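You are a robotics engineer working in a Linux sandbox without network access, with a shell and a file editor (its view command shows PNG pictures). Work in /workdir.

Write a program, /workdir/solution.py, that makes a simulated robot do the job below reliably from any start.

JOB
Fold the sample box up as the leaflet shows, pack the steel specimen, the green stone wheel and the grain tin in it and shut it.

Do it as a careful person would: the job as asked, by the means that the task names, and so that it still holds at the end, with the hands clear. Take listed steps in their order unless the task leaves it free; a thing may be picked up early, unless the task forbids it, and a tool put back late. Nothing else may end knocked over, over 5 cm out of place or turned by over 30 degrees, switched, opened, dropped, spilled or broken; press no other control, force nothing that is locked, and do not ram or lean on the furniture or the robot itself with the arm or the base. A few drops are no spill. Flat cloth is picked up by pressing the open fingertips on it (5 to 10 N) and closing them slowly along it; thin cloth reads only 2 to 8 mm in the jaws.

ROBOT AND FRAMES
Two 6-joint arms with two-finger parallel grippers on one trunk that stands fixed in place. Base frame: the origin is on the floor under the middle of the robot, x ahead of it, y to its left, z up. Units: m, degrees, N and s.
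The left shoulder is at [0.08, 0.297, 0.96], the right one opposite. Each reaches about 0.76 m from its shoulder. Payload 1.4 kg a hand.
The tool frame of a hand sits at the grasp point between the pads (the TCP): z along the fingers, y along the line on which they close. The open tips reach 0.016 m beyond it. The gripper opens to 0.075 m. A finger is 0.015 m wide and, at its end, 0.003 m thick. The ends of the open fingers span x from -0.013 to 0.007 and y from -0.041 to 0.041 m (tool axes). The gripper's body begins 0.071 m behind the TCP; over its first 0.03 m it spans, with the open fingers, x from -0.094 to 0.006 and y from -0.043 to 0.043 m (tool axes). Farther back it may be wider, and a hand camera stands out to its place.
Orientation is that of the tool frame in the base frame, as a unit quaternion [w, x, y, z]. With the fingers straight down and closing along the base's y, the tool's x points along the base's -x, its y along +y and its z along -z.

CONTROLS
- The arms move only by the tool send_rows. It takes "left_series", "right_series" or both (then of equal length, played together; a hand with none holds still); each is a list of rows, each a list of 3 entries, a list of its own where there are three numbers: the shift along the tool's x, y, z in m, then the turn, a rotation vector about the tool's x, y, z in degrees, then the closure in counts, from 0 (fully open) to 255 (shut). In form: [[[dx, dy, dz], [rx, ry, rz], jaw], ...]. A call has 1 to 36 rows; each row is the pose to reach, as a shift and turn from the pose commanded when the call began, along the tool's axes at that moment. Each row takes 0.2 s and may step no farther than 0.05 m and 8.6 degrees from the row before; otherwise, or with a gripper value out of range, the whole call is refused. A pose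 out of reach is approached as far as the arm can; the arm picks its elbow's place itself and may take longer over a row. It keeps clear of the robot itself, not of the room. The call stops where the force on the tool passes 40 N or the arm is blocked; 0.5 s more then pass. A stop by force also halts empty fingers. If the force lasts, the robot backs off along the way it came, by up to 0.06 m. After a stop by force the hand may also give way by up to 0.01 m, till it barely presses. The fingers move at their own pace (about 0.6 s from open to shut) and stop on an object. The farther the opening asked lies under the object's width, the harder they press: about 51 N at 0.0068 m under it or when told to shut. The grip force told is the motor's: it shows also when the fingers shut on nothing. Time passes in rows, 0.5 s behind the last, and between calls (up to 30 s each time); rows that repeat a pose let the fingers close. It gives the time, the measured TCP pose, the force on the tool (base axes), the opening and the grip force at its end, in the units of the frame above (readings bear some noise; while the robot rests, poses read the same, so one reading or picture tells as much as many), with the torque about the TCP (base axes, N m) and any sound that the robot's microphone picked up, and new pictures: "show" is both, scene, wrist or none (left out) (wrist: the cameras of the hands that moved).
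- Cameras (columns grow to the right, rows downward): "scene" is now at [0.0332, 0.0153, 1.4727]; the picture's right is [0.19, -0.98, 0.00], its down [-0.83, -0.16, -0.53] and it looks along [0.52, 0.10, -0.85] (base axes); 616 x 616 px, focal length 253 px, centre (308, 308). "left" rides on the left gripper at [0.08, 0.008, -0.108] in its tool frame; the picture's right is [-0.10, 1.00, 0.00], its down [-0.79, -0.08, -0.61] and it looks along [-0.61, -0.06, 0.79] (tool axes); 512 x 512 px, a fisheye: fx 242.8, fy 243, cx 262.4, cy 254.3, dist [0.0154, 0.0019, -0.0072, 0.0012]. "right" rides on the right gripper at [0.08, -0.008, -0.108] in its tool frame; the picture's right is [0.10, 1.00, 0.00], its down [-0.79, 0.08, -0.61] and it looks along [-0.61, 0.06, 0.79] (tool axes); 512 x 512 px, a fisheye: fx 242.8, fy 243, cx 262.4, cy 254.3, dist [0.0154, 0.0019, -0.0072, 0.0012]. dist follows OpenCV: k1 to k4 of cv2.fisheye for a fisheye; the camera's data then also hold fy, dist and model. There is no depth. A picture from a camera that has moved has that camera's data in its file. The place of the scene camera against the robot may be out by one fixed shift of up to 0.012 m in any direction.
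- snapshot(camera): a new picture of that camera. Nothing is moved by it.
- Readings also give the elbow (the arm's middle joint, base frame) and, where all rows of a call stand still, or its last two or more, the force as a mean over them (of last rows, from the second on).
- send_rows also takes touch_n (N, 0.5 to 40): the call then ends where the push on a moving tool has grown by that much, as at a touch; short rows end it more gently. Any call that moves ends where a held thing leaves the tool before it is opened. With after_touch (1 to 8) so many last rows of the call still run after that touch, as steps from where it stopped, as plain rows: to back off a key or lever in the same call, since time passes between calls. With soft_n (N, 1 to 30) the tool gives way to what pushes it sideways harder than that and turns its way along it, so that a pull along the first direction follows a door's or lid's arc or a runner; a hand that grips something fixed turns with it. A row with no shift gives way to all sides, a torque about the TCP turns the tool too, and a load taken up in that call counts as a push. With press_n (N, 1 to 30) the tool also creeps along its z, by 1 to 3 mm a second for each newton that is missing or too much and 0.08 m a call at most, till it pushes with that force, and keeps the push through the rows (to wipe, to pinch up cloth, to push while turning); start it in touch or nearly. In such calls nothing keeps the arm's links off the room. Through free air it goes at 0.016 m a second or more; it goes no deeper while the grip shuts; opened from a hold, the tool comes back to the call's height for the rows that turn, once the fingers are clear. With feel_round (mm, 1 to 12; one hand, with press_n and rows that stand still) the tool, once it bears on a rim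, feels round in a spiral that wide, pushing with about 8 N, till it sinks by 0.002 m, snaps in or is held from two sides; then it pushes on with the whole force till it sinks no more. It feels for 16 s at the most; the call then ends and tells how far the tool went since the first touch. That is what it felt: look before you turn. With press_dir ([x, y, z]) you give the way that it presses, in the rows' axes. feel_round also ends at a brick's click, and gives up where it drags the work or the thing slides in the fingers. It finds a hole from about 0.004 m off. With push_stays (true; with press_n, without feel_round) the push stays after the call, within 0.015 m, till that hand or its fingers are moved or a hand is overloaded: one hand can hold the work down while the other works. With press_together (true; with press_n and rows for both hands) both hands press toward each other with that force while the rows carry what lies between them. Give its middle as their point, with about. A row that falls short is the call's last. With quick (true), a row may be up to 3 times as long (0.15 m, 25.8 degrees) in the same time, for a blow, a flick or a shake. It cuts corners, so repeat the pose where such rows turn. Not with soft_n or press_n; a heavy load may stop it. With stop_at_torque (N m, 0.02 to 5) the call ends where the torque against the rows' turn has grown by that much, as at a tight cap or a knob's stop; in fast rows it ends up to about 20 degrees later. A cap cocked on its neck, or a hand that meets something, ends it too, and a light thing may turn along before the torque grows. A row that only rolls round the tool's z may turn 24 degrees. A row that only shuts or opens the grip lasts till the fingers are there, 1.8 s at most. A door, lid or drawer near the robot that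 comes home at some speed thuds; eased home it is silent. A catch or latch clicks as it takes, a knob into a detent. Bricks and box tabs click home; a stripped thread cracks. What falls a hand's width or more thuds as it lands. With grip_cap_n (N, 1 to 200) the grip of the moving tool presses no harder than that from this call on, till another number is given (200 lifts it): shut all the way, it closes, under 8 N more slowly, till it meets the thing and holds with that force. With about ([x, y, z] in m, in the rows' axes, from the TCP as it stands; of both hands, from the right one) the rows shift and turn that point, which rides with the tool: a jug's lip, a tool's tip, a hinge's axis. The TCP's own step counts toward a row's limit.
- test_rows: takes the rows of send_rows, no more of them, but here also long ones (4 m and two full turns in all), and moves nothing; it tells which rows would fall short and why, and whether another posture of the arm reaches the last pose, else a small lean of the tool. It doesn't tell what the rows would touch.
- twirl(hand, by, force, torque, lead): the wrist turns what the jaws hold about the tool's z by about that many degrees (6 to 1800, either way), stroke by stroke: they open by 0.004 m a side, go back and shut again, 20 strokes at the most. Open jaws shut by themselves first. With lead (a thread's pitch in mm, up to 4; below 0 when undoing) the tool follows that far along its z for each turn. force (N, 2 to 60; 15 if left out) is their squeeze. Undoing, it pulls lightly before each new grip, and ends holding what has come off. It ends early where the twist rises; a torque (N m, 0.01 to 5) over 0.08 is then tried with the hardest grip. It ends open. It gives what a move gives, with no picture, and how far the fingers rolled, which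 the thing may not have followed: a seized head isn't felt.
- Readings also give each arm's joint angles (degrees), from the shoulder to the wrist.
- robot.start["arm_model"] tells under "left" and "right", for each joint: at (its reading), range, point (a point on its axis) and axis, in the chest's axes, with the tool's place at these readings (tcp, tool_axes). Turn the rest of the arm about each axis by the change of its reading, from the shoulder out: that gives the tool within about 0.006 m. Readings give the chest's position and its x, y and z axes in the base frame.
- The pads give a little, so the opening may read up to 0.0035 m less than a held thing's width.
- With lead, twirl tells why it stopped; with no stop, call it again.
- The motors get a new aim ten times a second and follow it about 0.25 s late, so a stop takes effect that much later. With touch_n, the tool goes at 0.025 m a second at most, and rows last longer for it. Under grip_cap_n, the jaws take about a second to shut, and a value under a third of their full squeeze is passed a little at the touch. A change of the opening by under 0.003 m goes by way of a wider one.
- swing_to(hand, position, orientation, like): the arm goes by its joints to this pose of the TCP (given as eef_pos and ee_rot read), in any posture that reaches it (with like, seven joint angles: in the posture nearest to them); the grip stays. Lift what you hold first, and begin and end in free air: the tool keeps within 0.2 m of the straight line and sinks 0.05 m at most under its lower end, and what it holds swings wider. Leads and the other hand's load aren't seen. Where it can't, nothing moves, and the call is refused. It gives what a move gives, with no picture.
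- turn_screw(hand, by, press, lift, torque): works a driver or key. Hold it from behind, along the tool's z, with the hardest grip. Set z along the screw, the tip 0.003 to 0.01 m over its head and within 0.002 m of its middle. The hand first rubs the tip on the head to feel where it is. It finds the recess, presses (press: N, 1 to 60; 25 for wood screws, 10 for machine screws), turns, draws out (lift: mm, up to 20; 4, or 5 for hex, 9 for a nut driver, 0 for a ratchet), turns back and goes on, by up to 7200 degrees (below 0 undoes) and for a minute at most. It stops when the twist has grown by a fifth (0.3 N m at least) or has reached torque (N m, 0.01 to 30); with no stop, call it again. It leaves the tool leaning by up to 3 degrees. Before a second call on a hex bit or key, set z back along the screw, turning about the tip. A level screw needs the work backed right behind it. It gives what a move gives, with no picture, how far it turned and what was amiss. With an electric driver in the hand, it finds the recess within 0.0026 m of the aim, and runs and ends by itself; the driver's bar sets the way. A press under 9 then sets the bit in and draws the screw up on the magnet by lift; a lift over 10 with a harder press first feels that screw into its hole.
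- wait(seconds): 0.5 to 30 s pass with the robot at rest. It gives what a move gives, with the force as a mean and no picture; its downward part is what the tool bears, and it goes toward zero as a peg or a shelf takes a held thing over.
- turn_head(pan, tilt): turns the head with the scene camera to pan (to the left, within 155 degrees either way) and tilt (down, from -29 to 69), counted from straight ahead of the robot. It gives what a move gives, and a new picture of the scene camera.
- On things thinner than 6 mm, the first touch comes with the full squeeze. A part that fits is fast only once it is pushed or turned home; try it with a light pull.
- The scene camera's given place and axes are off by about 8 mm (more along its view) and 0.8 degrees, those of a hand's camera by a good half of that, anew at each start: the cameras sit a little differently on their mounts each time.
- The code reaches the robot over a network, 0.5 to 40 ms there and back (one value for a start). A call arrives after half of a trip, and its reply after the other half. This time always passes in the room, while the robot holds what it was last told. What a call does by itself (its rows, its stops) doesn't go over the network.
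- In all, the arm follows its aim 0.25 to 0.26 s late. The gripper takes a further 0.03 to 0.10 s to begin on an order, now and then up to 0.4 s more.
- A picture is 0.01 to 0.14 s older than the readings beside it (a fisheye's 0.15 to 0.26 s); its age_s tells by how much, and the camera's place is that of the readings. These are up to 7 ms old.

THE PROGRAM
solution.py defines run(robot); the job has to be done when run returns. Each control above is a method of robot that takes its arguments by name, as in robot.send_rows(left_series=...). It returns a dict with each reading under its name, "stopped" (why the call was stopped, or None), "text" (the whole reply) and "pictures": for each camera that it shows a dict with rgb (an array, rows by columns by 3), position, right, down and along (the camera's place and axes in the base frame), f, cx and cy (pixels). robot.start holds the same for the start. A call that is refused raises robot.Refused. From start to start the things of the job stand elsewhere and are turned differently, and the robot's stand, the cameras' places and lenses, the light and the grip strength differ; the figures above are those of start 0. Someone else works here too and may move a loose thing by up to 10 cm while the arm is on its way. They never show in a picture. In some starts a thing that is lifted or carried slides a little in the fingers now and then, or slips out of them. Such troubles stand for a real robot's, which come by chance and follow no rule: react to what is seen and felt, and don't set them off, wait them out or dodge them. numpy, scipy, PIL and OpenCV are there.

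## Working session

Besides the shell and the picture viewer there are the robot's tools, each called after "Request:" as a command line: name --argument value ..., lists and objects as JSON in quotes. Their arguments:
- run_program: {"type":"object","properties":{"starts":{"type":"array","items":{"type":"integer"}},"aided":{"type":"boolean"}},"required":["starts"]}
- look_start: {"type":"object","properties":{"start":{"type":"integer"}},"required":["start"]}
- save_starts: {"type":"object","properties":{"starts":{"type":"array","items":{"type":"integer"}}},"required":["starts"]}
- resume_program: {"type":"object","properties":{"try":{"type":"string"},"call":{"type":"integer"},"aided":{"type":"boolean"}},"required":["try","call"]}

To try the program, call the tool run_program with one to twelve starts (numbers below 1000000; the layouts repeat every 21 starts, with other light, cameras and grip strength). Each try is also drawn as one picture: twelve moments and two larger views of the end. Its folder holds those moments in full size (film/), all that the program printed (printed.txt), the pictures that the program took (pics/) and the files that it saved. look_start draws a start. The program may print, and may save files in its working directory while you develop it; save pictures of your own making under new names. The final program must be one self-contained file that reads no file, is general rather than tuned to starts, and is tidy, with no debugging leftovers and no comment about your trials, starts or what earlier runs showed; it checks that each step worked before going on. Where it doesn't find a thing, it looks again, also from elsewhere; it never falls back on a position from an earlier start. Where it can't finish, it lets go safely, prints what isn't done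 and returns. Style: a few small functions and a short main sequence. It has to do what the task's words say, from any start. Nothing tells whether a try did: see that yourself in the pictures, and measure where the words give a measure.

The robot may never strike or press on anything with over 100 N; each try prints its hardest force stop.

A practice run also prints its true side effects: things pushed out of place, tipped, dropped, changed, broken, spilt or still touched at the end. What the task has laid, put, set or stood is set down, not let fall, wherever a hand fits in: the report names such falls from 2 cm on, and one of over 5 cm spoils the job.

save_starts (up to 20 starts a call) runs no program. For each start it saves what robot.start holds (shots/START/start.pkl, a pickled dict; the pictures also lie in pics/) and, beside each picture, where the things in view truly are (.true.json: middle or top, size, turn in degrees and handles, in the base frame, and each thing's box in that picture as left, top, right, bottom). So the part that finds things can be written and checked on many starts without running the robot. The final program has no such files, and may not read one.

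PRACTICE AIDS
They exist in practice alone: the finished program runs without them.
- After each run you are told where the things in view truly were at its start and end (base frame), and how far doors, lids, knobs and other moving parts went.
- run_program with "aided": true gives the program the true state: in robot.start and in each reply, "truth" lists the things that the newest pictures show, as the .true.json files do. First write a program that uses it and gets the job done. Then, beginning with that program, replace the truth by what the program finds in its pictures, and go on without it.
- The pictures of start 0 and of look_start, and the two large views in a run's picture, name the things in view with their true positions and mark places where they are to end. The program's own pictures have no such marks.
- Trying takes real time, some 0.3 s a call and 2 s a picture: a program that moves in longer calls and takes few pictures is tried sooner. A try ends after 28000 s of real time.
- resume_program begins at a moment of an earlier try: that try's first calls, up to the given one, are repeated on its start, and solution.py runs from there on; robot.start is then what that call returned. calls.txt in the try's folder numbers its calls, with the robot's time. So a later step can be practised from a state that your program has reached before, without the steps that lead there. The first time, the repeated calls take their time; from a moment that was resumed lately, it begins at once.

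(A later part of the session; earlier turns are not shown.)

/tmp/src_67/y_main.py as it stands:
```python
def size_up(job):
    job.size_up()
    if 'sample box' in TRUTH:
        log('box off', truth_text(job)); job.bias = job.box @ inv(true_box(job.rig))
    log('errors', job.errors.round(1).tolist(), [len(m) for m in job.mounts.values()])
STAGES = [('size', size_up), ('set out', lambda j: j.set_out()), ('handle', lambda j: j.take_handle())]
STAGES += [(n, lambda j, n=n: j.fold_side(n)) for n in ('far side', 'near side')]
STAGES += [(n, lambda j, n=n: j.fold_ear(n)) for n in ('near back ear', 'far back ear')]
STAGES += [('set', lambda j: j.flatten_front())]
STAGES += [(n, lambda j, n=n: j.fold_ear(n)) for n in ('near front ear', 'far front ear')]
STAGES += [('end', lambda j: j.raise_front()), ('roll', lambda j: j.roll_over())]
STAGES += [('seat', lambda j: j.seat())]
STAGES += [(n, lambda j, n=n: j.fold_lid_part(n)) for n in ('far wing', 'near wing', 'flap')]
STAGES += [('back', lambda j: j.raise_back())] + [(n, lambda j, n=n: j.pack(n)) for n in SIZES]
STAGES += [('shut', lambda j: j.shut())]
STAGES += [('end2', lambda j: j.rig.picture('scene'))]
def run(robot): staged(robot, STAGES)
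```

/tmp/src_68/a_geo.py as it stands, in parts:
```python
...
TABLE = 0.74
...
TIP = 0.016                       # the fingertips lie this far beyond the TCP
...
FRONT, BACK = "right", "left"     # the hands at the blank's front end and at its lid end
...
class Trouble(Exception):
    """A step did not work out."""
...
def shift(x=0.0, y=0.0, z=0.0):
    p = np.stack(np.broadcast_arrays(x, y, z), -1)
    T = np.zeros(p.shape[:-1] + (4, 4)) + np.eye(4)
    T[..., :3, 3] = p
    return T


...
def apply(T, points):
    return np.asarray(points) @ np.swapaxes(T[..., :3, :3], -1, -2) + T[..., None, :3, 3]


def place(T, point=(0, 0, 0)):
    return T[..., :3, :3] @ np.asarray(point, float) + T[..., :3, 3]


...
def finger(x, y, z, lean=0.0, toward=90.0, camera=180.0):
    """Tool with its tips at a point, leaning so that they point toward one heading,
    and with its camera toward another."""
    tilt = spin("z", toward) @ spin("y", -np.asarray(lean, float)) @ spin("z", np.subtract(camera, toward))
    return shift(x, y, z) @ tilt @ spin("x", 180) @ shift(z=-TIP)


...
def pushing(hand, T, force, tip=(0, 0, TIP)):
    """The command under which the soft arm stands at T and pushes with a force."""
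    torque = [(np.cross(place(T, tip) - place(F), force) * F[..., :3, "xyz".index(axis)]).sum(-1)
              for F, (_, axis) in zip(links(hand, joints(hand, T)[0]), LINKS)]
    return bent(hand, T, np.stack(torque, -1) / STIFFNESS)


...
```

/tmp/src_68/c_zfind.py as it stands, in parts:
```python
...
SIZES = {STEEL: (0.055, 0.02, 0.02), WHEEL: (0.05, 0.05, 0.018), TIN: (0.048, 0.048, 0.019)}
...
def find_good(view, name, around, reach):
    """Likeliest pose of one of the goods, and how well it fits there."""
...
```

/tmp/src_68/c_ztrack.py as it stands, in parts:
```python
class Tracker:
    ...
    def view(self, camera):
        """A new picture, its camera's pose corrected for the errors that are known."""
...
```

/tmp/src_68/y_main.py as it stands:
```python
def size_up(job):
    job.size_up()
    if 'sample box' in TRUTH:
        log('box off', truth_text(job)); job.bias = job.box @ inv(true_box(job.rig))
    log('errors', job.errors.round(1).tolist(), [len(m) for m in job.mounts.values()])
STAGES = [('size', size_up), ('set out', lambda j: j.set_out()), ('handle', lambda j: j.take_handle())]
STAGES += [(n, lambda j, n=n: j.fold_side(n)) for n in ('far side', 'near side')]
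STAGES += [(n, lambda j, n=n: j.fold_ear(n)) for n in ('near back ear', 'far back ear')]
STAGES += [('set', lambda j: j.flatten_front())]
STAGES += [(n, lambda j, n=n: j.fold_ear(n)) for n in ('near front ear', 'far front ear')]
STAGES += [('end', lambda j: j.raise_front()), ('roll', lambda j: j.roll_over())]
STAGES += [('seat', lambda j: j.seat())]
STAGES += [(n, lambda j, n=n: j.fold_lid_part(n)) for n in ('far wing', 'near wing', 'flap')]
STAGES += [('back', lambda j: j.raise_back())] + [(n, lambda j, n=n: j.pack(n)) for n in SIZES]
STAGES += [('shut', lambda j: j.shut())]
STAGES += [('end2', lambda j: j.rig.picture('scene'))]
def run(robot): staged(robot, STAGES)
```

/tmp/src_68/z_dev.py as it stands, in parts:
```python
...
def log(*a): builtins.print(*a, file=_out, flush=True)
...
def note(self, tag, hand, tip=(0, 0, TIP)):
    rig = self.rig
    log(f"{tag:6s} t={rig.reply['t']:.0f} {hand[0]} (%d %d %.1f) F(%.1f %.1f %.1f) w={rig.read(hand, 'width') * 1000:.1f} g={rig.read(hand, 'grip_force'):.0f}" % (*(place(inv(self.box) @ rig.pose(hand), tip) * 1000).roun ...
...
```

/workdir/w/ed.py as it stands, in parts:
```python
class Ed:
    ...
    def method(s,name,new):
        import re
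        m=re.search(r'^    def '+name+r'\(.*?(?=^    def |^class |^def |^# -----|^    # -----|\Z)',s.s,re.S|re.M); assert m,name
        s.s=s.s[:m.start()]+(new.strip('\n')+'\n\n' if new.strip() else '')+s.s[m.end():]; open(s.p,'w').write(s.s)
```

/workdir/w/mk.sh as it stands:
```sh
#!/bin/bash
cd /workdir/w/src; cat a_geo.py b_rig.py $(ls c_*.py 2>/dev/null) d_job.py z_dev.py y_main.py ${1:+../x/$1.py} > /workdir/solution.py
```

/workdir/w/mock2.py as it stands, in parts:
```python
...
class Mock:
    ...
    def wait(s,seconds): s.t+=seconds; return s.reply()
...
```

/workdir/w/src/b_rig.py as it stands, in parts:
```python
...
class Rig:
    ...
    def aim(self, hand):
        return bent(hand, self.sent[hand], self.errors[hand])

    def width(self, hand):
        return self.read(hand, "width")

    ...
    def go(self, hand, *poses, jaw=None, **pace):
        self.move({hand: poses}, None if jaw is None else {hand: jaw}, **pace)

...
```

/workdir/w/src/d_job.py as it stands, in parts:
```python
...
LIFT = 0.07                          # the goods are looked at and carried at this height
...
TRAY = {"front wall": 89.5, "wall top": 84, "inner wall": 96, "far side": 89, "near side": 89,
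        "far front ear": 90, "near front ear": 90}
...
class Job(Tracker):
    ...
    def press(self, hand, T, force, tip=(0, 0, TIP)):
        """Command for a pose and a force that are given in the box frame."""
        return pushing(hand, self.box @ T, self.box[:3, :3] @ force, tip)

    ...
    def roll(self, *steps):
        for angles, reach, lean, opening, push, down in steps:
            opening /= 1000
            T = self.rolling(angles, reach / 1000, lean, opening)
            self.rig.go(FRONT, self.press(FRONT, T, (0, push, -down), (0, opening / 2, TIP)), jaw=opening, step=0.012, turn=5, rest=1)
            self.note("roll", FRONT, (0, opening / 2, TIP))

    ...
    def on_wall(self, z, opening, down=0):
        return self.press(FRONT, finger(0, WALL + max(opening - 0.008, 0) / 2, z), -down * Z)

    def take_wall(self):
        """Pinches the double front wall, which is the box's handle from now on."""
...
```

```bash
cd /workdir/w; cat src/y_main.py src/z_dev.py x/5.py src/c_ztrack.py; cat h.sh t.sh ed.py
```

```text
def size_up(job):
    job.persist(job.size_up)
    if 'sample box' in TRUTH:
        log('box off', truth_text(job)); job.bias = job.box @ inv(true_box(job.rig))
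    log('errors', job.errors.round(1).tolist(), [len(m) for m in job.mounts.values()])
STAGES = [('size', size_up), ('handle', lambda j: j.persist(j.keep_hold))]
STAGES += [(n, lambda j, n=n: j.persist(j.fold, n)) for n in list(PINCHES)[:6]]
STAGES += [('end', lambda j: j.persist(j.raise_front)), ('roll', lambda j: j.roll_over())]
STAGES += [('seat', lambda j: j.seat())]
STAGES += [(n, lambda j, n=n: j.persist(j.fold, n)) for n in list(PINCHES)[6:]]
STAGES += [('back', lambda j: j.persist(j.raise_back))] + [(n, lambda j, n=n: j.persist(j.pack, n)) for n in SIZES]
STAGES += [('shut', lambda j: j.persist(j.shut))]
STAGES += [('end2', lambda j: (j.let_go(), j.rig.picture('scene'), j.note('end', FRONT)))]
def run(robot): staged(robot, STAGES)


# ---------------------------------------------------------------- development only
import pickle, glob, os, builtins, traceback, copy
np.set_printoptions(suppress=True, precision=3, linewidth=200)
_out = open('out.txt', 'w')
def log(*a): builtins.print(*a, file=_out, flush=True)
TRUTH = {}; SEEN = {}
SHORT = {'far side':'S','near side':'s','far front ear':'Ef','near front ear':'ef','far back ear':'Eb','near back ear':'eb','front wall':'F','wall top':'T','inner wall':'I','back wall':'B','lid':'lid','flap':'flap','far wing':'W','near wing':'w'}
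class Spy:
    def __init__(s, robot): s._r = robot; s.start = robot.start; s.Refused = robot.Refused; s.n = 0; s.absorb(robot.start)
    def absorb(s, r):
        for t in r.get('truth', []) or []: TRUTH[t['name']] = t
        for l in r.get('text', '').splitlines():
            if re.search('sound|hear|click|thud|microph', l): log('   SOUND', l[:200], [k for k in r if re.search('sound|hear|click', k)])
    def __getattr__(s, name):
        def f(**k):
            r = getattr(s._r, name)(**k); s.n += 1; s.absorb(r); return r
        return f
def true_box(rig):
    t = TRUTH['sample box']; return rig.glass @ on_table(t['centre'][0], t['centre'][1], t['yaw']) @ rig.glass @ (spin('z', 180) if rig.glass[1, 1] < 0 else np.eye(4))
def true_folds(rig):
    far, near = ('right', 'left') if rig.glass[1, 1] > 0 else ('left', 'right')
    names = {n: 'sample box ' + n.replace('far', far).replace('near', near).replace('wing', 'lid wing').replace('flap', 'lid flap') for n in SHORT}
    return {n: TRUTH[k]['now'] for n, k in names.items() if k in TRUTH}
LAST = {}
def truth_text(self):
    if 'sample box' not in TRUTH: return ''
    t = TRUTH['sample box']; D = inv(self.box) @ self.__dict__.get('bias', np.eye(4)) @ true_box(self.rig)
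    s = " box(%d %d) y%d z%d t%s " % (*(place(D)[:2] * 1000).round(), round(yaw_of(D)), round((t['centre'][2] - 0.741) * 1000), t['tilt'])
    for n, a in true_folds(self.rig).items():
        if abs(a - LAST.get(n, 0)) > (0.9 if n in ('wall top', 'inner wall', 'lid', 'back wall') else 0.8 + 0.02 * abs(a)): s += f"{SHORT[n]}={a:.0f} "; LAST[n] = a
    return s
def note(self, tag, hand, tip=(0, 0, TIP)):
    rig = self.rig
    log(f"{tag:6s} t={rig.reply['t']:.0f} {hand[0]} (%d %d %.1f) F(%.1f %.1f %.1f) w={rig.read(hand, 'width') * 1000:.1f} g={rig.read(hand, 'grip_force'):.0f}" % (*(place(inv(self.box) @ rig.pose(hand), tip) * 1000).round(1), *(rig.force(hand) @ self.box[:3, :3])) + truth_text(self))
Job.note = note
def debug(self, hand, view, scene, mean, p, hands, found, missed):
    img = view.shot['rgb'].copy()
    for q, cols in ((mean, ((255, 255, 0),) * 2), (p, ((255, 0, 0), (0, 0, 255)))):
        _, _, px, _, oc = visible_edges(view, scene(q), hands)
        for x, o in zip(px, oc): cv2.circle(img, (int(x[0] * 8 + .5), int(x[1] * 8 + .5)), 7, cols[int(o)], -1, cv2.LINE_AA, 3)
    tag = f"{self.rig.robot.n:03d}"
    cv2.imwrite(f"fit_{tag}.jpg", img[..., ::-1])
    pickle.dump(dict(shot=view.shot, hand=hand, job={k: v for k, v in self.__dict__.items() if k not in ('rig', 'room')}, rig={k: v for k, v in self.rig.__dict__.items() if k != 'robot'}, truth=TRUTH, loose=self.last_loose), open(f'look_{tag}.pkl', 'wb'))
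    tf = true_folds(self.rig)
    self.said = f"look{tag} {hand[0]} {found.sum():.0f}/{missed.sum():.0f} d(%d %d %d|%.0f %.0f %.0f) " % (*(p[12:15] * 1000).round(), *np.degrees(p[15:18])) + ' '.join(f"{SHORT[n]}:{a:.0f}/{tf.get(n, np.nan):.0f}" for n, a in zip(CREASES, p[24:]) if n in (self.last_loose or {}) or abs(a - tf.get(n, a)) > 4)
Tracker.debug = debug
_adjust = Tracker.adjust
def dev_adjust(self, hand, view, loose):
    self.last_loose = loose
    if not getattr(self.rig.robot._r, 'real', True):
        if 'front wall' in loose and not self.folds['front wall']: self.folds['front wall'] = 8
        return True
    r = _adjust(self, hand, view, loose)
    log(self.said + ('' if r else ' FAILED') + truth_text(self))
    return r
Tracker.adjust = dev_adjust
def said_good(self, name, pose, found):
    s = f'good {name[:5]} {found:.2f}'
    if pose is not None:
        s += ' at (%.3f %.3f)' % tuple(place(pose)[:2])
        if name in TRUTH:
            t = TRUTH[name]; g = self.rig.glass
            s += ' off (%d %d)' % tuple(1000 * (place(pose) - g[:3, :3] @ t['centre'])[:2]) + (' y%d' % ((yaw_of(pose) - g[1, 1] * t['yaw'] + 90) % 180 - 90) if name == STEEL else '')
    log(s)
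Job.said_good = said_good
def staged(robot, stages):
    spy = Spy(robot); rig = Rig(spy); first = 0
    try:
        if robot.start['t'] > 0:
            for f in sorted(glob.glob('/workdir/runs/*/stage_*.pkl'), key=os.path.getmtime)[::-1]:
                c = pickle.load(open(f, 'rb'))
                if abs(c['t'] - robot.start['t']) < 0.06 and np.allclose(c['pos'], robot.start['left_eef_pos'], atol=0.001): break
            else: raise SystemExit('no checkpoint')
            first = [n for n, _ in stages].index(c['name']); spy.n = c['n']; rig.__dict__.update(c['rig']); TRUTH.update({**c['truth'], **TRUTH})
            job = Job(rig); job.room = Room.__new__(Room); job.room.__dict__.update(c['room'] or {}); job.__dict__.update(c['job'])
            if 'end' in (c['room'] or {}): job.room.__dict__.update(edge=0.16, left=0.55, right=-0.56, leaflet=on_table(0.60, 0.085, -17), goods={})
        else: job = Job(rig)
        for name, f in stages[first:]:
            if getattr(robot, 'real', True): rig.wait(0.5)
            pickle.dump(dict(name=name, n=spy.n, t=rig.reply['t'], pos=rig.reply['left_eef_pos'], truth=TRUTH, room=job.room and job.room.__dict__, rig={k: v for k, v in rig.__dict__.items() if k not in ('robot', 'reply')}, job={k: v for k, v in job.__dict__.items() if k not in ('rig', 'room')}), open(f'stage_{spy.n:03d}.pkl', 'wb'))
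            log(f'==== {name} (call {spy.n})'); f(job)
    except Trouble as e:
        log('TROUBLE', e, [l.split(', ', 1)[1] for l in traceback.format_exc().splitlines() if l.startswith('  File')][2:]); rig.picture('scene')
    except Exception:
        log(traceback.format_exc())
def fine(j, tag):
    f = true_folds(j.rig); rig = j.rig
    log(f"{tag:8s} y=%.1f z=%.1f" % tuple(1000 * place(inv(j.box) @ rig.pose(FRONT), (0, 0, TIP))[1:]), 'F(%.0f %.0f)' % tuple((rig.force(FRONT) @ j.box[:3, :3])[1:]), f"w={rig.width(FRONT) * 1000:.1f} g={rig.read(FRONT, 'grip_force'):.0f}",
        'F=%.1f T=%.1f I=%.1f sum=%.1f' % (f['front wall'], f['wall top'], f['inner wall'], f['front wall'] + f['wall top'] + f['inner wall'] - 90), rig.clicks)
def exp(j):
    rig = j.rig
    rig.go(FRONT, j.on_wall(0.006, 0.03, 8), j.on_wall(0.006, 0.03, 2), rest=1); fine(j, 'deep')
    for o in (20, 15, 12, 9, 13, 8, 13, 6, 13, 3, 13, 0, 13):
        rig.go(FRONT, j.on_wall(0.007, 0.01 if o < 14 else o / 1000), jaw=o / 1000, rest=3); fine(j, f'o={o}')
    rig.go(FRONT, j.on_wall(0.007, 0.02), j.on_wall(0.065, 0.02), jaw=0.025); fine(j, 'out')
    rig.go(FRONT, j.box @ finger(0, -0.065, 0.062), jaw=0, rest=2)
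    for f in (3, 10, 18):
        rig.go(FRONT, j.press(FRONT, finger(0, -0.065, 0.052), -f * Z), rest=2, step=0.012); fine(j, f'top{f}')
STAGES = STAGES[:[n for n, _ in STAGES].index('seat')] + [('seat', exp)]


class Tracker:
    """Keeps the box's pose and folds, and the errors of the arms, up to date from the hand cameras."""

    def __init__(self, rig):
        self.rig, self.box, self.folds = rig, None, dict.fromkeys(CREASES, 0.0)
        self.scene_error = np.eye(4)
        self.errors = np.zeros((2, 6))
        self.mounts = {hand: [] for hand in OTHER}
        self.doubt = np.diag(np.r_[[2.5] * 12, 0.02, 0.02, 1e-4, 1e-3, 1e-3, 0.04] ** 2)

    def loosen(self, slide, yaw, lift=0.0, tilt=0.0):
        """Allows for the box having moved by about so much."""
        spread = np.r_[slide, slide, lift, np.radians([tilt, tilt, yaw])]
        self.doubt[12:, 12:] += np.diag(spread ** 2)

    def lies_at(self, box, slide=0.005, yaw=2):
        """Notes that the box lies on the table at about this pose."""
        self.box = shift(z=TABLE) @ planar(box)
        self.doubt[14:17] = self.doubt[:, 14:17] = 0
        self.loosen(slide, yaw, 0.0007, 0.2)

    def view(self, camera):
        """A new picture, its camera's pose corrected for the errors that are known."""
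        rig, view = self.rig, View(self.rig.picture(camera))
        if camera == "scene":
            view.pose = self.scene_error @ view.pose
            return view
        error = mount_error(view, rig.reading(camera)) if rig.read(camera, "width") > SPAN - 0.001 else None
        if error is not None:
            self.mounts[camera].append(error)
        error = np.median(self.mounts[camera] or [np.zeros(3)], 0)
        view.pose = rig.pose(camera) @ inv(rig.reading(camera)) @ view.pose @ shift(*error)
        return view

    def look(self, hand, loose=None, moved=False):
        """Takes a picture with a hand and tells whether the model fits it. Loose tells by about how many
        degrees creases may be off; a box that may have been moved is searched for if it does not fit."""
        view = self.view(hand)
        if self.adjust(hand, view, loose or {}):
            return True
        if moved:
            box, found = find_box(view, self.folds, place(self.box)[:2], (0.12, 0.12), yaw_of(self.box), 32)
            log("refind", place(inv(self.box) @ box), yaw_of(inv(self.box) @ box), found)
            if found > 0.25:
                self.lies_at(box, 0.008, 2)
                return self.adjust(hand, view, loose or {})
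        return False

    def adjust(self, hand, view, loose):
        rig, arm = self.rig, list(OTHER).index(hand)
        mount, q = inv(rig.pose(hand)) @ view.pose, joints(hand, rig.reading(hand))[0]
        folds = np.array([self.folds[name] for name in CREASES])

        def camera(p):
            return links(hand, q + p[..., 6 * arm:6 * arm + 6] + p[..., 18:24])[-1] @ mount

        def scene(p):
            box = self.box @ twist(p[..., 12:15], p[..., 15:18])
            return (inv(camera(p)) @ box)[..., None, :, :] @ all_panels(dict(zip(CREASES, p[..., 24:].T)))

        mean = np.r_[self.errors.ravel(), np.zeros(12), folds]
        spread = [0.3] * 6 + [loose.get(name, 2.0 if self.folds[name] else 0.2) for name in CREASES]
        own, other = (balls(h, rig.pose(h), rig.read(h, "width")) for h in (hand, OTHER[hand]))
        hands = (apply(inv(view.pose), np.r_[own[0][:12], own[0][15:25], other[0]]),
                 np.r_[own[1][:12], own[1][15:25], other[1]])
        p, covariance, (found, missed) = fit(view, scene, mean, block_diag(self.doubt, np.diag(spread) ** 2), hands)
        self.debug(hand, view, scene, mean, p, hands, found, missed)
        if found.sum() < 25 or found.sum() < 2.5 * missed.sum():
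            return False
        self.errors, self.doubt = p[:12].reshape(2, 6), covariance[:18, :18]
        rig.errors = dict(zip(OTHER, self.errors))
        rig.errors[hand] = rig.errors[hand] + p[18:24]
        self.box = self.box @ twist(p[12:15], p[15:18])
        self.folds = {name: angle if self.folds[name] or name in loose else 0.0
                      for name, angle in zip(CREASES, p[24:])}
        return True
#!/bin/bash
# h.sh run from to [exclude]: section of one log
sed -n "/$2/,/${3:-ZZZ}/p" /workdir/runs/$1/out.txt | grep -v "${4:-^station\|^hold [0-9]}" | sed 's/ y0 z0 t0//; s/ y0 z1 t0//; s/ box(/ b(/' | cut -c1-170
#!/bin/bash
# t.sh nruns nlines: tails
date; for d in $(ls -d /workdir/runs/* | tail -${1:-1}); do echo "## $(basename $d) $(grep '====' $d/out.txt | tail -1)"; tail -${2:-3} $d/out.txt | cut -c1-${3:-200}; done
class Ed:
    def __init__(s,p): s.p='/workdir/w/src/'+p; s.s=open(s.p).read()
    def __call__(s,a,b):
        assert s.s.count(a)==1,(s.s.count(a),a)
        s.s=s.s.replace(a,b); open(s.p,'w').write(s.s)
    def method(s,name,new):
        import re
        m=re.search(r'^    def '+name+r'\(.*?(?=^    def |^class |^def |^# -----|^    # -----|\Z)',s.s,re.S|re.M); assert m,name
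        s.s=s.s[:m.start()]+(new.strip('\n')+'\n\n' if new.strip() else '')+s.s[m.end():]; open(s.p,'w').write(s.s)
```

```bash
cd /workdir/w; cat src/c_see.py src/c_zfind.py
```

```text
# ---------------------------------------------------------------- pictures

class View:
    """A picture, with the pose of its camera (x right, y down, z along the view)."""

    def __init__(self, shot):
        self.shot, self.pose = shot, np.eye(4)
        self.pose[:3] = np.c_[shot["right"], shot["down"], shot["along"], shot["position"]]
        self.rgb = cv2.GaussianBlur(shot["rgb"].astype(np.float32), (0, 0), 0.7)
        r, g, b = np.moveaxis(self.rgb, -1, 0) + 4
        self.card = np.clip(np.minimum(((r - b) / (r + b) - 0.06) / 0.08, (r / g - 0.95) / 0.08), 0, 1)
        self.card *= np.clip((r - 40) / 20, 0, 1)
        self.clear = (1 - self.card) * np.clip((g - 45) / 20, 0, 1)
        self.shade = np.log(r)

    def project(self, points):
        """Pixels of points that are given in the camera's frame."""
        s = self.shot
        radius = np.hypot(points[..., 0], points[..., 1]) + 1e-9
        angle = np.arctan2(radius, points[..., 2])
        if s.get("model") == "fisheye":
            spread = angle * np.polyval([*s["dist"][::-1], 1], np.minimum(angle, 1.4) ** 2)
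        else:
            spread = np.tan(np.minimum(angle, 1.4))
        return points[..., :2] * (spread / radius)[..., None] * (s["f"], s.get("fy", s["f"])) + (s["cx"], s["cy"])

    def sample(self, image, pixels):
        return cv2.remap(image, pixels.astype(np.float32), None, cv2.INTER_LINEAR)

    def at(self, image, points):
        """An image's values at points of the room; zero outside the picture."""
        return self.sample(image, self.project(apply(inv(self.pose), np.atleast_2d(points))).reshape(-1, points.shape[-2], 2)).reshape(points.shape[:-1]) \
            if points.ndim > 2 else np.concatenate([self.at(image, points[None, i:i + 30000])[0] for i in range(0, len(points), 30000)])


def outline_points(spacing=0.005):
    """Points along the outline of every panel: its number, place, outward normal, and whether on a hinge."""
    found = []
    for number, name in enumerate(PANELS):
        ring = np.array([(u, v, 0) for u, v in SHEET[name][3]]) / 1000
        for a, b in zip(ring, np.roll(ring, -1, 0)):
            count = int(norm(b - a) / spacing + 0.3)
            found += [(number, a + (b - a) * (i + 0.5) / count, np.cross(b - a, Z) / norm(b - a)) for i in range(count)]
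    return [np.array(column) for column in zip(*found)]


def first_hit(frames, points):
    """For rays from the origin through points: at what multiple of the point they first meet a panel."""
    nearest = np.full(len(points), np.inf)
    for name, F in zip(PANELS, frames):
        along = place(F) @ F[:3, 2] / (points @ F[:3, 2] + 1e-12)
        local = (points * along[:, None] - place(F)) @ F[:3, :2] * 1000
        ring = np.array(SHEET[name][3], float)
        sides, to_point = np.roll(ring, -1, 0) - ring, local[:, None] - ring
        inside = (sides[:, 0] * to_point[..., 1] >= sides[:, 1] * to_point[..., 0]).all(1)
        nearest = np.where(inside & (along > 0), np.minimum(nearest, along), nearest)
    return nearest


RIM_PANEL, RIM_POINT, RIM_NORMAL = outline_points()


def rim_points(folds, outside=0.0):
    return apply(all_panels(folds)[RIM_PANEL], (RIM_POINT + outside * RIM_NORMAL)[:, None])[:, 0]


def visible_edges(view, frames, hands):
    """The outline points that can be seen, for panel frames and the hands' balls in the camera's
    frame: their panels, places on these, pixels, normals in the picture, and which lie against card."""
    F = frames[RIM_PANEL]
    middle, out, face = (F[:, :3, :3] @ RIM_POINT[..., None])[..., 0] + place(F), \
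        (F[:, :3, :3] @ RIM_NORMAL[..., None])[..., 0], F[:, :3, 2]
    across = np.cross(np.cross(out, face), middle)
    across *= np.sign((across * out).sum(1))[:, None] / norm(across, axis=1)[:, None]
    lip = np.sign((across * face).sum(1))[:, None] * CARD / 2
    points, reach = middle + lip * face, norm(middle, axis=1)
    pixels = view.project(points)
    tangent = view.project(points + 1e-4 * np.cross(out, face)) - pixels
    normal = tangent[:, ::-1] * (1, -1) / (norm(tangent, axis=1)[:, None] + 1e-12)
    normal *= np.sign((normal * (view.project(points + 1e-4 * across) - pixels)).sum(1))[:, None]
    beyond = np.minimum(*(first_hit(frames, points + across * (k * reach[:, None])) for k in (0.006, 0.02)))
    centres, radii = hands
    ahead = np.clip(points @ centres.T / reach[:, None] ** 2, 0, 1)
    seen = (norm(ahead[..., None] * points[:, None] - centres, axis=-1) > radii).all(1)
    seen &= (first_hit(frames, middle) > 1 - 0.004 / reach) & (beyond > 1 + 0.008 / reach)
    seen &= (points[:, 2] > 0.42 * reach) & (abs(pixels - len(view.rgb) / 2) < len(view.rgb) / 2 - 6).all(1)
    return RIM_PANEL[seen], (RIM_POINT + lip * Z)[seen], pixels[seen], normal[seen], np.isfinite(beyond[seen])


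def edge_profiles(view, pixels, normal, on_card, steps):
    """How much the picture looks like the expected edge, at steps along the normals."""
    line = pixels[:, None] + steps[:, None] * normal[:, None]
    def at(image, *offsets):
        return np.mean([view.sample(image, line + offset * normal[:, None]) for offset in offsets], 0)
    inner = at(view.card, -1, -2.5)
    outer = inner * (1 - at(view.card, 1, 2)) * np.clip(2 * at(view.clear, 2.5, 4.5), 0, 1)
    step = np.clip((abs(at(view.shade, 1) - at(view.shade, -1)) - 0.03) / 0.12, 0, 1)
    profiles = np.where(on_card[:, None], 0.6 * step * inner * at(view.card, 3, 5), outer)
    return profiles ** 2


def fit(view, scene, mean, covariance, hands):
    """Adjusts parameters so that the model's edges meet the picture's. scene(parameters) gives the
    panels' frames in the camera's frame. Returns them, their covariance, and the share of each
    panel's edges that was found."""
    rng, state, prior = np.random.default_rng(0), mean.copy(), inv(covariance)
    for reach, starts in ((48, 40), (14, 8), (6, 1), (4, 1)):
        frames = scene(state)
        panels, points, pixels, normal, on_card = visible_edges(view, frames, hands)
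        if len(points) < 12:
            return mean, covariance, np.zeros((2, len(PANELS)))
        nudged = scene(state + 1e-5 * np.eye(len(state)))[:, panels]
        moved = view.project((nudged[..., :3, :3] @ points[..., None])[..., 0] + place(nudged))
        J = ((moved - pixels) * normal).sum(-1).T / 1e-5
        steps = np.arange(-reach, reach + 0.1, 1.0 if reach > 10 else 0.5)
        profiles = edge_profiles(view, pixels, normal, on_card, steps)
        guesses = rng.multivariate_normal(0 * mean, covariance * (reach / 48) ** 2, starts)
        guesses[0] = 0
        for width in np.geomspace(reach / 3, 1.2, 8):
            near = profiles * np.exp(-0.5 * ((steps - (guesses @ J.T)[..., None]) / width) ** 2)
            mass = near.sum(-1) * (steps[1] - steps[0])
            weight = mass / (mass + 0.4) / (3 + width) ** 2
            target = near @ steps / (near.sum(-1) + 1e-9)
            information = prior + J.T * weight[:, None] @ J
            guesses = np.linalg.solve(information, ((weight * target) @ J + prior @ (mean - state))[..., None])[..., 0]
        off = state + guesses - mean
        best = np.argmax((mass / (mass + 0.4)).sum(1) - ((off @ prior) * off).sum(1))
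        state = state + guesses[best]
    inner, outer = (pixels + (J @ guesses[best] + offset)[:, None] * normal for offset in (-3, 3))
    found = mass[best] > 0.2
    missed = (view.sample(view.clear, inner[None])[0] > 0.5) | (~on_card & (view.sample(view.card, outer[None])[0] > 0.5))
    return state, inv(information[best]), [np.bincount(panels, which, len(PANELS)) for which in (found, missed & ~found)]


def apex(view, guess):
    """Pixel of the dark fingertip near a guess."""
    patch = cv2.resize(cv2.getRectSubPix(view.rgb.max(-1), (61, 61), tuple(map(float, guess))), None, fx=4, fy=4)
    dark = (patch <= np.percentile(patch, (3, 55)).mean()).astype(np.uint8)
    _, labels, stats, _ = cv2.connectedComponentsWithStats(cv2.morphologyEx(dark, cv2.MORPH_OPEN, np.ones((7, 7))))
    rows, columns = np.nonzero(labels == 1 + np.argmax(np.r_[stats[1:, 4], 0]))
    return guess + (np.array([columns[rows < rows[0] + 8].mean(), rows[0]]) - 121.5) / 4 if len(rows) else guess + 99


def mount_error(view, tool):
    """How far a hand camera sits off its given place, told by the open fingertips; None if unclear."""
    tips = apply(inv(view.pose) @ tool, [(0.005, -0.04, TIP), (0.005, 0.04, TIP)])
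    seen = np.array([apex(view, guess) for guess in view.project(tips)])
    found = least_squares(lambda error: (view.project(tips - error / 1000) - seen).ravel(), np.zeros(3))
    return found.x / 1000 if abs(found.fun).max() < 1.2 and norm(found.x) < 20 else None


# ---------------------------------------------------------------- finding things

STEEL, WHEEL, TIN = "steel specimen", "green stone wheel", "grain tin"
SIZES = {STEEL: (0.055, 0.02, 0.02), WHEEL: (0.05, 0.05, 0.018), TIN: (0.048, 0.048, 0.019)}
MIDDLE = np.array([0.42, 0.0])        # of the stretch of table that the arms can reach


def ramp(value, low, high):
    return np.clip((value - low) / (high - low), 0, 1)


def grid(middle, reach, step):
    axes = [m + np.arange(-(r // s), r // s + 1) * s for m, r, s in zip(middle, reach, step)]
    return np.stack(np.meshgrid(*axes, indexing="ij"), -1)


def colours(view, around):
    """How much each pixel looks like the table, card and so on, judged against the table round a place."""
    image = np.log(view.rgb + 6)
    spots = grid((*around, TABLE), (0.2, 0.3, 0), (0.01, 0.01, 1)).reshape(-1, 3)
    samples = np.stack([view.at(channel, spots) for channel in np.moveaxis(image, -1, 0)], -1)
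    green = samples[(samples[:, 1] > samples[:, 0] + 0.08) & (samples[:, 1] > 3.9)]
    red, light, blue = np.moveaxis(image - (np.median(green, 0) if len(green) else 0), -1, 0)
    red, blue, lit = red - light, blue - light, ramp(light, -1.1, -0.8)
    contrast = abs(light - median_filter(light[::2, ::2], 11).repeat(2, 0).repeat(2, 1)[:len(light), :len(light)])
    maps = {"table": lit * ramp(np.hypot(red, blue), 0.17, 0.1) * ramp(light, 0.45, 0.3),
            "card": lit * ramp(red - blue, 0.35, 0.5) * ramp(red, 0.15, 0.3),
            "blue": ramp(blue, 0.2, 0.35) * ramp(blue - red, 0.05, 0.25),
            "green": ramp(red + blue, -0.08, -0.2) * ramp(red, 0, -0.06)}
    maps["ground"] = np.maximum(maps["table"], maps["card"])
    maps["dull"] = 1 - np.max([maps["table"] * ramp(contrast, 0.25, 0.12), maps["card"], maps["blue"], maps["green"]], 0)
    maps["grey"], maps["pale"] = maps["dull"] * lit, maps["dull"] * ramp(light, -0.2, 0.05)
    return maps


def search(score, guesses, step):
    """The pose on the table that scores best, starting from a grid of (x, y, yaw), and its score."""
    rng, guesses = np.random.default_rng(0), guesses.reshape(-1, 3)
    for spread in np.geomspace(1, 0.05, 6):
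        scores = np.concatenate([score(on_table(*part.T)) for part in np.array_split(guesses, len(guesses) // 2000 + 1)])
        best = guesses[np.argsort(-scores)[:40]]
        guesses = np.r_[best, np.repeat(best, 15, 0) + rng.normal(0, spread / 2, (15 * len(best), 3)) * step]
    return on_table(*best[0]), scores.max()


def find_box(view, folds, around, reach, yaw=0, turn=180):
    """Pose at which the box covers card and no bare table."""
    maps = colours(view, around)
    evidence, step = maps["card"] - maps["table"], (0.016, 0.016, 8)
    inside, outside = rim_points(folds, -0.004)[::3], rim_points(folds, 0.008)[::3]
    eye = place(inv(on_table(*around, yaw)) @ view.pose)
    free = np.isinf(first_hit(shift(*-eye) @ all_panels(folds), outside - eye))
    points = np.r_[inside[free], inside[~free][::3], outside[free]]
    signs = np.where(np.arange(len(points)) < len(points) - free.sum(), 1, -1)
    return search(lambda poses: (view.at(evidence, apply(poses, points)) * signs).mean(-1),
                  grid((*around, yaw), (*reach, turn), step), step)


def contour(name):
    """Points round the foot of one of the goods, and their outward normals."""
    length, width, _ = SIZES[name]
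    if name != STEEL:
        normals = place(spin("z", np.arange(0, 360, 30)), X)
        return normals * width / 2, normals
    half = [((x, width / 2, 0), Y) for x in (-0.021, -0.007, 0.007, 0.021)] + [((length / 2, y, 0), X) for y in (-0.005, 0, 0.005)]
    return np.swapaxes(np.r_[half, np.negative(half)], 0, 1)


def find_good(view, name, around, reach):
    """Likeliest pose of one of the goods, and how well it fits there."""
    maps, (points, normals), height = colours(view, around), contour(name), SIZES[name][2]

    def share(key, poses, *sets):
        return view.at(maps[key], apply(poses, np.concatenate(sets, -2))).mean(-1)

    def score(poses):
        hidden = (place(inv(poses), place(view.pose)) @ normals.T < 0)[..., None]
        silhouette, top = points + hidden * height * Z, points + height * Z
        beside = share("ground", poses, silhouette + 0.002 * normals, silhouette + 0.007 * normals)
        if name == STEEL:
            return beside * share("dull", poses, silhouette - 0.0015 * normals) * share("grey", poses, top - 0.005 * normals)
        if name == TIN:
            return beside * share("blue", poses, top - 0.002 * normals, top - 0.007 * normals)
        return share("pale", poses, top - 0.012 * normals, top - 0.016 * normals) * share("green", poses, top - 0.003 * normals, top - 0.007 * normals)

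    step = (0.006, 0.006, 20)
    guesses = grid((*around, 0), (*reach, 80 * (name == STEEL)), step).reshape(-1, 3)
    middle = np.c_[guesses[:, :2], np.full(len(guesses), TABLE + height)]
    likely = view.at(cv2.blur(maps[{STEEL: "grey", WHEEL: "pale", TIN: "blue"}[name]], (5, 5)), middle) > 0.2
    return search(score, guesses[likely], step) if likely.any() else (None, 0)


def find_leaflet(view, maps):
    """Frame at the middle of the leaflet's foot, with x toward its back."""
    def edges(inset):
        foot = [(0, y, inset) for y in np.linspace(-0.19, 0.19, 15)]
        return apply(spin("y", 22), foot + [(0, s * (0.21 - inset), z) for s in (-1, 1) for z in np.arange(0.01, 0.1, 0.02)])

    step = (0.012, 0.02, 6)
    return search(lambda poses: view.at(maps["pale"], apply(poses, np.r_[edges(0.004), edges(0.012)])).mean(-1)
                  * view.at(maps["ground"], apply(poses, np.r_[edges(-0.004), edges(-0.012)])).mean(-1),
                  grid((0.65, 0, 0), (0.25, 0.4, 30), step), step)


def table_limits(view, maps):
    """x of the table's near edge, as far as it shows, and y of its two ends."""
    spots = grid((0.35, 0, TABLE), (0.25, 0.8, 0), (0.005, 0.005, 1))[:, :, 0]
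    rows = view.at(maps["ground"], spots)[:, abs(spots[0, :, 1]) < 0.4].mean(1) > 0.5
    columns = view.at(maps["table"], spots)[rows].mean(0) > 0.25
    columns = cv2.morphologyEx(columns.astype(np.uint8), cv2.MORPH_OPEN, np.ones((25, 1))).ravel() > 0
    return spots[np.argmax(rows), 0, 0], spots[0, columns, 1].min(initial=0), spots[0, columns, 1].max(initial=0)


class Room:
    """The table's limits, the leaflet, and the goods that lie about."""

    def __init__(self, view):
        maps = colours(view, MIDDLE)
        self.edge, self.right, self.left = table_limits(view, maps)
        self.leaflet, found = find_leaflet(view, maps)
        log("room", self.edge, self.right, self.left, place(self.leaflet), yaw_of(self.leaflet), found)
        self.goods = {}

    def to_leaflet(self, points):
        x, y, z = np.moveaxis(apply(inv(self.leaflet), points), -1, 0)
        return np.max([0.33 * z - 0.94 * x, abs(y) - 0.215, z - 0.27], 0)

    def to_things(self, points, but=None):
        gaps = [np.maximum(norm((points - place(pose))[..., :2], axis=-1) - 0.028, points[..., 2] - TABLE - 0.012)
                for name, pose in self.goods.items() if name != but]
        return np.min([self.to_leaflet(points), *gaps], 0)

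    def to_brink(self, points):
        return np.min([points[..., 0] - self.edge, points[..., 1] - self.right, self.left - points[..., 1]], 0)
```

```bash
cd /workdir/w; ls ../runs | tail -12; sed -n '/==== seat/,$p' ../runs/070*/out.txt | cut -c1-200; echo; ./h.sh 069_start6 "==== roll" | head -40; echo; ./h.sh 069_start2 "==== grain tin" | head -40
```

```text
067_start2
068_start0
068_start1
068_start2
068_start3
069_start0
069_start1
069_start2
069_start5
069_start6
069_start7
070_start1
==== seat (call 205)
deep     y=-54.4 z=2.9 F(-0 1) w=30.2 g=2 F=88.6 T=96.5 I=57.0 sum=152.1 0
   FAULT stopped in row 4 (left hand): the held thing left the tool; the comman [] of 4
o=20     y=-63.8 z=3.7 F(-1 -0) w=19.6 g=0 F=89.6 T=70.1 I=106.5 sum=176.2 0
o=15     y=-64.1 z=4.5 F(1 0) w=15.1 g=0 F=89.6 T=70.0 I=106.5 sum=176.1 0
o=12     y=-63.6 z=4.6 F(2 -1) w=12.4 g=0 F=89.6 T=69.9 I=106.5 sum=176.0 0
o=9      y=-64.5 z=4.5 F(0 -0) w=10.2 g=11 F=89.8 T=69.5 I=108.9 sum=178.2 0
o=13     y=-65.6 z=4.6 F(1 -1) w=13.1 g=0 F=89.8 T=69.5 I=108.9 sum=178.2 0
o=8      y=-65.0 z=4.7 F(1 1) w=8.6 g=26 F=90.0 T=70.8 I=109.3 sum=180.1 0
o=13     y=-65.5 z=4.8 F(1 -1) w=12.4 g=0 F=89.7 T=75.3 I=103.6 sum=178.6 0
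o=6      y=-65.2 z=4.8 F(0 0) w=8.7 g=28 F=89.7 T=76.2 I=104.2 sum=180.1 0
o=13     y=-65.7 z=4.8 F(-1 1) w=12.9 g=0 F=89.6 T=76.5 I=102.4 sum=178.5 0
o=3      y=-65.1 z=5.3 F(-0 0) w=8.7 g=30 F=89.7 T=77.4 I=103.0 sum=180.1 0
o=13     y=-65.6 z=5.9 F(0 -0) w=12.8 g=0 F=89.6 T=77.4 I=101.5 sum=178.5 0
o=0      y=-65.0 z=5.8 F(2 0) w=8.6 g=58 F=89.7 T=78.0 I=102.5 sum=180.2 0
o=13     y=-66.2 z=5.9 F(1 -0) w=13.6 g=0 F=89.6 T=77.9 I=101.0 sum=178.5 0
out      y=-65.0 z=61.9 F(-1 -1) w=24.6 g=0 F=89.6 T=78.0 I=101.0 sum=178.6 0
top3     y=-67.6 z=50.5 F(-0 2) w=0.0 g=39 F=89.5 T=78.4 I=100.6 sum=178.5 0
   SOUND heard: click, click ['heard']
top10    y=-68.1 z=49.5 F(-1 9) w=0.0 g=40 F=89.5 T=80.5 I=98.6 sum=178.6 2
top18    y=-68.7 z=48.8 F(-0 16) w=0.0 g=40 F=89.5 T=80.5 I=98.6 sum=178.6 2

==== roll (call 192)
look194 r 180/30 d(0 -1 0|-0 0 -0) F:30/31 T:1/0 I:13/12 S:86/79 b(1 -2) 
roll   t=361 r (0 -129 37.4) F(-0.4 -0.4 1.1) w=20.2 g=0 b(1 -2) F=33 
roll   t=363 r (-1 -109 54.7) F(0.5 -0.7 -2.9) w=30.0 g=0 b(1 -2) Ef=78 F=54 T=2 
roll   t=364 r (-1 -88 66.1) F(-0.6 -1.7 0.9) w=40.0 g=0 b(1 -2) S=77 Ef=85 ef=86 F=73 T=3 I=14 
roll   t=365 r (0 -65 68.9) F(-0.2 -1.6 0.6) w=45.8 g=0 b(1 -2) Ef=91 ef=92 F=91 T=5 I=16 
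roll   t=366 r (-1 -59 65.9) F(-0.5 -3.5 5.2) w=46.2 g=2 b(1 -2) Ef=103 ef=109 T=12 I=22 
roll   t=368 r (-1 -55 60.0) F(-0.6 -2.4 9.9) w=44.1 g=4 b(1 -2) s=80 Ef=107 ef=118 F=94 T=24 I=26 
roll   t=369 r (-1 -53 52.9) F(-0.2 0.7 11.1) w=42.5 g=4 b(1 -2) ef=109 T=46 I=27 
roll   t=370 r (-2 -53 52.0) F(-0.3 -2.1 14.0) w=42.5 g=4 b(1 -2) S=80 T=49 
wait   t=372 r (-1 -53 51.3) F(-0.8 -2.0 14.6) w=42.7 g=4 b(1 -2) Ef=111 T=53 I=26 
roll   t=373 r (-1 -51 51.2) F(-0.6 -7.3 18.6) w=34.8 g=1 b(1 -2) S=83 s=83 T=58 
roll   t=375 r (-1 -51 50.1) F(-0.2 -6.2 20.9) w=30.7 g=0 b(1 -2) T=62 
roll   t=376 r (-1 -51 49.5) F(0.1 -4.6 22.6) w=30.3 g=0 b(1 -2) T=64 
==== seat (call 208)
deep   t=378 r (-1 -66 50.0) F(-0.6 -5.0 16.8) w=30.1 g=0 b(1 -2) S=86 s=86 T=68 I=23 
shut   t=379 r (0 -61 49.3) F(-0.1 -3.2 14.6) w=20.0 g=0 b(1 -2) T=71 
shut   t=380 r (0 -60 49.1) F(0.4 -2.8 16.2) w=15.9 g=6 b(1 -2) Ef=93 ef=94 F=91 T=73 I=22 
up     t=381 r (0 -60 50.2) F(1.5 -0.1 10.6) w=15.8 g=4 b(1 -2) 
snug   t=382 r (0 -61 50.2) F(0.1 -1.4 10.2) w=11.2 g=2 b(1 -2) T=75 I=19 
slide  t=385 r (-1 -62 46.8) F(0.7 -2.6 27.4) w=11.2 g=2 b(1 -2) T=76 
up     t=387 r (0 -60 50.1) F(-0.9 -2.0 8.1) w=15.3 g=0 b(1 -2) T=74 I=18 
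snug   t=388 r (0 -61 50.2) F(1.0 -1.0 10.5) w=10.6 g=3 b(2 -2) T=75 
slide  t=390 r (0 -61 47.5) F(-0.3 -2.9 28.5) w=10.6 g=3 b(2 -2) T=77 I=16 
up     t=392 r (0 -59 50.2) F(-0.5 -3.5 10.2) w=14.7 g=0 b(2 -2) ef=91 T=76 
snug   t=393 r (0 -60 50.4) F(-0.4 -1.8 10.3) w=9.7 g=2 b(2 -2) 
slide  t=395 r (0 -61 47.6) F(-1.5 -2.2 27.0) w=9.5 g=2 b(2 -2) T=79 I=15 
up     t=398 r (0 -58 50.6) F(-0.9 -1.6 8.4) w=15.3 g=0 b(2 -2) S=89 Ef=90 T=76 
snug   t=399 r (0 -60 50.2) F(-0.3 -1.8 10.3) w=9.2 g=2 b(2 -2) T=77 
slide  t=401 r (0 -61 47.5) F(-0.8 -2.4 26.5) w=9.3 g=1 b(2 -2) s=89 T=80 
TROUBLE the tabs do not click home ['line 1428, in seat']

==== grain tin (call 286)
transfer grain tin left lean 24 0 slack 22.0 18.0 to [ 0.427 -0.064  0.743]
fly right up 0.0 back 0.0 free 30.0
fly left up 0.0 back 0.0 free 30.0
good grain 1.00 at (0.417 0.481) off (-8 10)
grip   t=515 l (24 540 16.3) F(0.9 1.1 1.5) w=0.3 g=40 b(1 1) y1 z0 t0 
lift   t=516 l (16 535 78.1) F(0.3 0.3 0.1) w=0.3 g=40 b(1 1) y1 z0 t0 
transfer grain tin left lean 24 0 slack 22.0 18.0 to [ 0.427 -0.064  0.743]
fly left up 0.0 back 0.0 free 30.0
good grain 1.00 at (0.432 0.494) off (-7 8)
grip   t=523 l (35 552 16.1) F(-0.0 0.8 2.6) w=0.0 g=34 b(1 1) y1 z0 t0 
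lift   t=525 l (31 548 78.0) F(0.3 0.7 -0.5) w=0.0 g=34 b(1 1) y1 z0 t0 
transfer grain tin left lean 24 0 slack 22.0 18.0 to [ 0.427 -0.064  0.743]
fly left up 0.0 back 0.0 free 30.0
good grain 1.00 at (0.443 0.508) off (-8 7)
transfer grain tin left lean 24 0 slack 22.0 18.0 to [ 0.427 -0.064  0.743]
fly left up 0.0 back 0.0 free 30.0
good grain 1.00 at (0.443 0.510) off (-7 10)
grip   t=535 l (43 566 13.0) F(-0.6 -0.8 0.7) w=0.0 g=38 b(1 1) y1 z0 t0 
lift   t=536 l (43 565 76.4) F(0.4 0.3 -1.1) w=0.0 g=38 b(1 1) y1 z0 t0 
transfer grain tin left lean 24 0 slack 22.0 18.0 to [ 0.427 -0.064  0.743]
fly left up 0.0 back 0.0 free 30.0
good grain 1.00 at (0.457 0.526) off (-7 7)
transfer grain tin left lean 24 0 slack 22.0 18.0 to [ 0.427 -0.064  0.743]
fly left up 0.0 back 0.0 free 30.0
good grain 1.00 at (0.456 0.529) off (-7 10)
grip   t=547 l (59 587 17.0) F(0.8 -1.5 0.3) w=0.0 g=39 b(1 1) y1 z0 t0 
lift   t=548 l (56 584 78.6) F(0.5 0.4 -0.1) w=0.0 g=39 b(1 1) y1 z0 t0 
transfer grain tin left lean 24 0 slack 22.0 18.0 to [ 0.427 -0.064  0.743]
fly left up 0.0 back 0.0 free 30.0
good grain 1.00 at (0.459 0.542) off (-7 8)
grip   t=555 l (61 598 13.2) F(-0.1 0.7 -0.7) w=0.0 g=40 b(1 1) y1 z0 t0 
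lift   t=556 l (57 595 76.6) F(0.7 0.5 -0.7) w=0.0 g=39 b(1 1) y1 z0 t0 
transfer grain tin left lean 24 0 slack 22.0 18.0 to [ 0.427 -0.064  0.743]
fly left up 0.0 back 0.0 free 30.0
good grain 1.00 at (0.475 0.554) off (-8 8)
RETRY the grain tin could not be picked up
fly left up 0.0 back 0.0 free 30.0
box again [ 0.389 -0.048  0.74 ] 0.6767428813245742
fly right up 0.0 back 0.0 free 30.0
```

```bash
cd /workdir/w; cp -r src /tmp/src_70; cat > /tmp/e.py <<'EOF'
import sys; sys.path.insert(0,'/workdir/w')
from ed import Ed
d=Ed('d_job.py')
d.method('seat','''
    def seat(self):
        """Squeezes the inner wall home at its foot, then presses on the wall's top till the tabs click into their slots."""
        rig, top = self.rig, finger(0, -0.065, 0.052)
        for force in (12, 15, 18, 22):
            rig.go(FRONT, self.on_wall(0.006, 0.03, 8), self.on_wall(0.006, 0.03, 2), rest=1)
            self.note("deep", FRONT)
            for opening in (0.02, 0.015, 0.008, 0.013, 0, 0.013, 0, 0.013):
                rig.go(FRONT, self.on_wall(0.007, max(opening, 0.01)), jaw=opening, rest=3)
                self.note("shut", FRONT)
            rig.go(FRONT, self.on_wall(0.007, 0.02), self.on_wall(0.065, 0.02), jaw=0.025)
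            self.note("out", FRONT)
            rig.go(FRONT, self.box @ shift(z=0.01) @ top, jaw=0, rest=2)
            rig.go(FRONT, self.press(FRONT, top, -force * Z), step=0.02, rest=3)
            self.note("top", FRONT)
            rig.go(FRONT, self.box @ shift(z=0.012) @ top)
            rig.go(FRONT, self.on_wall(0.064, 0.02), jaw=0.03, rest=1)
            if rig.clicks >= 2:
                break
        else:
            raise Trouble("the tabs do not click home")
        self.folds.update(TRAY)
        self.latched = True
        self.take_wall()
        rig.go(BACK, self.hold, shift(z=0.1) @ self.hold)
''')
d('''((90, 92, I + 10), 12, 36, 42, 0, 13))
        rig.wait(1.5)
        self.note("wait", FRONT, (0, 0.021, TIP))
        if place(rig.pose(FRONT), (0, 0.021, TIP))[2] > TABLE + 0.053:
            raise Trouble("the top of the front wall does not fold")
        self.roll(((90, 95, 37), 26, 24, 35, 0, 9), ((90, 95, 50), 35, 10, 31, 0, 10), ((90, 95, 60), 44, 0, 30, 0, 10))
''','''((90, 92, I + 10), 12, 36, 42, 0, 13))
        rig.wait(1.5)
        self.roll(((90, 95, 37), 26, 24, 35, 0, 11))
        for _ in range(20):
            if place(inv(self.box) @ rig.pose(FRONT), (0, 0.0175, TIP))[2] < 0.04:
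                break
            rig.wait(2)
            self.note("wait", FRONT, (0, 0.0175, TIP))
        else:
            raise Trouble("the top of the front wall does not fold")
        self.roll(((90, 95, 50), 35, 10, 31, 0, 10), ((90, 95, 60), 44, 0, 30, 0, 10))
''')
d('''            seen, found = find_good(self.view(hand), name, place(pose)[:2], (0.12, 0.12))
''','''            view = self.view(hand)
            seen, found = find_good(view, name, place(pose)[:2], (0.12, 0.12))
''')
d('''            rig.go(hand, shift(z=0.035) @ tool, shift(z=-0.002) @ tool, step=0.02, rest=1)
            rig.go(hand, shift(z=-0.002) @ tool, jaw=0, rest=3)
            self.note("grip", hand)
            rig.go(hand, shift(z=LIFT) @ tool, step=0.02)
            self.note("lift", hand)
            if rig.width(hand) > 0.012:
                self.load = hand, tool
                return hand, grip, goal
            pose = before
''','''            if self.grasp(hand, tool, place(pose, SIZES[name][2] * Z) - place(view.pose)):
                return hand, grip, goal
''')
d('''    def pick_up(self, name, goals, costs):''','''    def grasp(self, hand, tool, ray):
        """Grips and lifts a thing that was seen along a ray. How far along it the thing lies depends on the
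        hand's true height, so the open fingers feel for the table first."""
        rig = self.rig
        rig.go(hand, shift(z=0.035) @ tool, pushing(hand, shift(z=-0.016) @ tool, -2 * Z), step=0.02, rest=1)
        ends = apply(rig.pose(hand), [(x, y, TIP) for x in (-0.011, 0.006) for y in (-0.039, 0.039)])
        high = ends[:, 2].min() - TABLE
        log("felt", round(high * 1000, 1), "F", rig.force(hand), "shift", ray * high / ray[2] * 1000)
        tool = shift(*ray * np.clip(high, -0.02, 0.012) / ray[2]) @ tool
        rig.go(hand, shift(z=0.004) @ tool, tool, rest=1)
        log("rest", 1000 * (place(rig.pose(hand)) - place(tool)))
        rig.go(hand, shift(*0.7 * (place(tool) - place(rig.pose(hand))) - 0.001 * Z) @ tool, rest=1)
        log("rest", 1000 * (place(rig.pose(hand)) - place(tool)))
        rig.go(hand, rig.aim(hand), jaw=0, rest=3)
        log("grip", round(rig.width(hand) * 1000, 1))
        rig.go(hand, shift(z=LIFT) @ tool, step=0.02)
        self.load = hand, tool
        return rig.width(hand) > 0.012

    def pick_up(self, name, goals, costs):''')
d('''rig, pose = self.rig, self.room.goods.pop(name, None)''','''pose = self.room.goods.pop(name, None)''')
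d('''- 0.2 * abs(lean + 3) - heading / 30''','''- 0.2 * abs(lean + 6) - heading / 30''')
EOF
python3 /tmp/e.py && ./mk.sh && timeout 500 python3 mock2.py 8 | tail -3; tail -3 /tmp/out.txt
```

```text
==== end2 (call 287)
fly right up 0.0 back 0.0 free 30.0
mock time 499 calls 291
==== end2 (call 287)
fly right up 0.0 back 0.0 free 30.0
end    t=499 r (-91 -352 210.0) F(0.5 -0.1 -0.3) w=75.0 g=0 box(-66 176) y17 z0 t0 
```

```bash
cd /workdir/w; cat > /tmp/e.py <<'EOF'
import sys; sys.path.insert(0,'/workdir/w')
from ed import Ed
d=Ed('d_job.py')
d('''        self.load = hand, tool
        return rig.width(hand) > 0.012
''','''        self.load = (hand, tool) if rig.width(hand) > 0.012 else None
        return self.load is not None
''')
EOF
python3 /tmp/e.py && ./mk.sh
```

```text
(no output)
```

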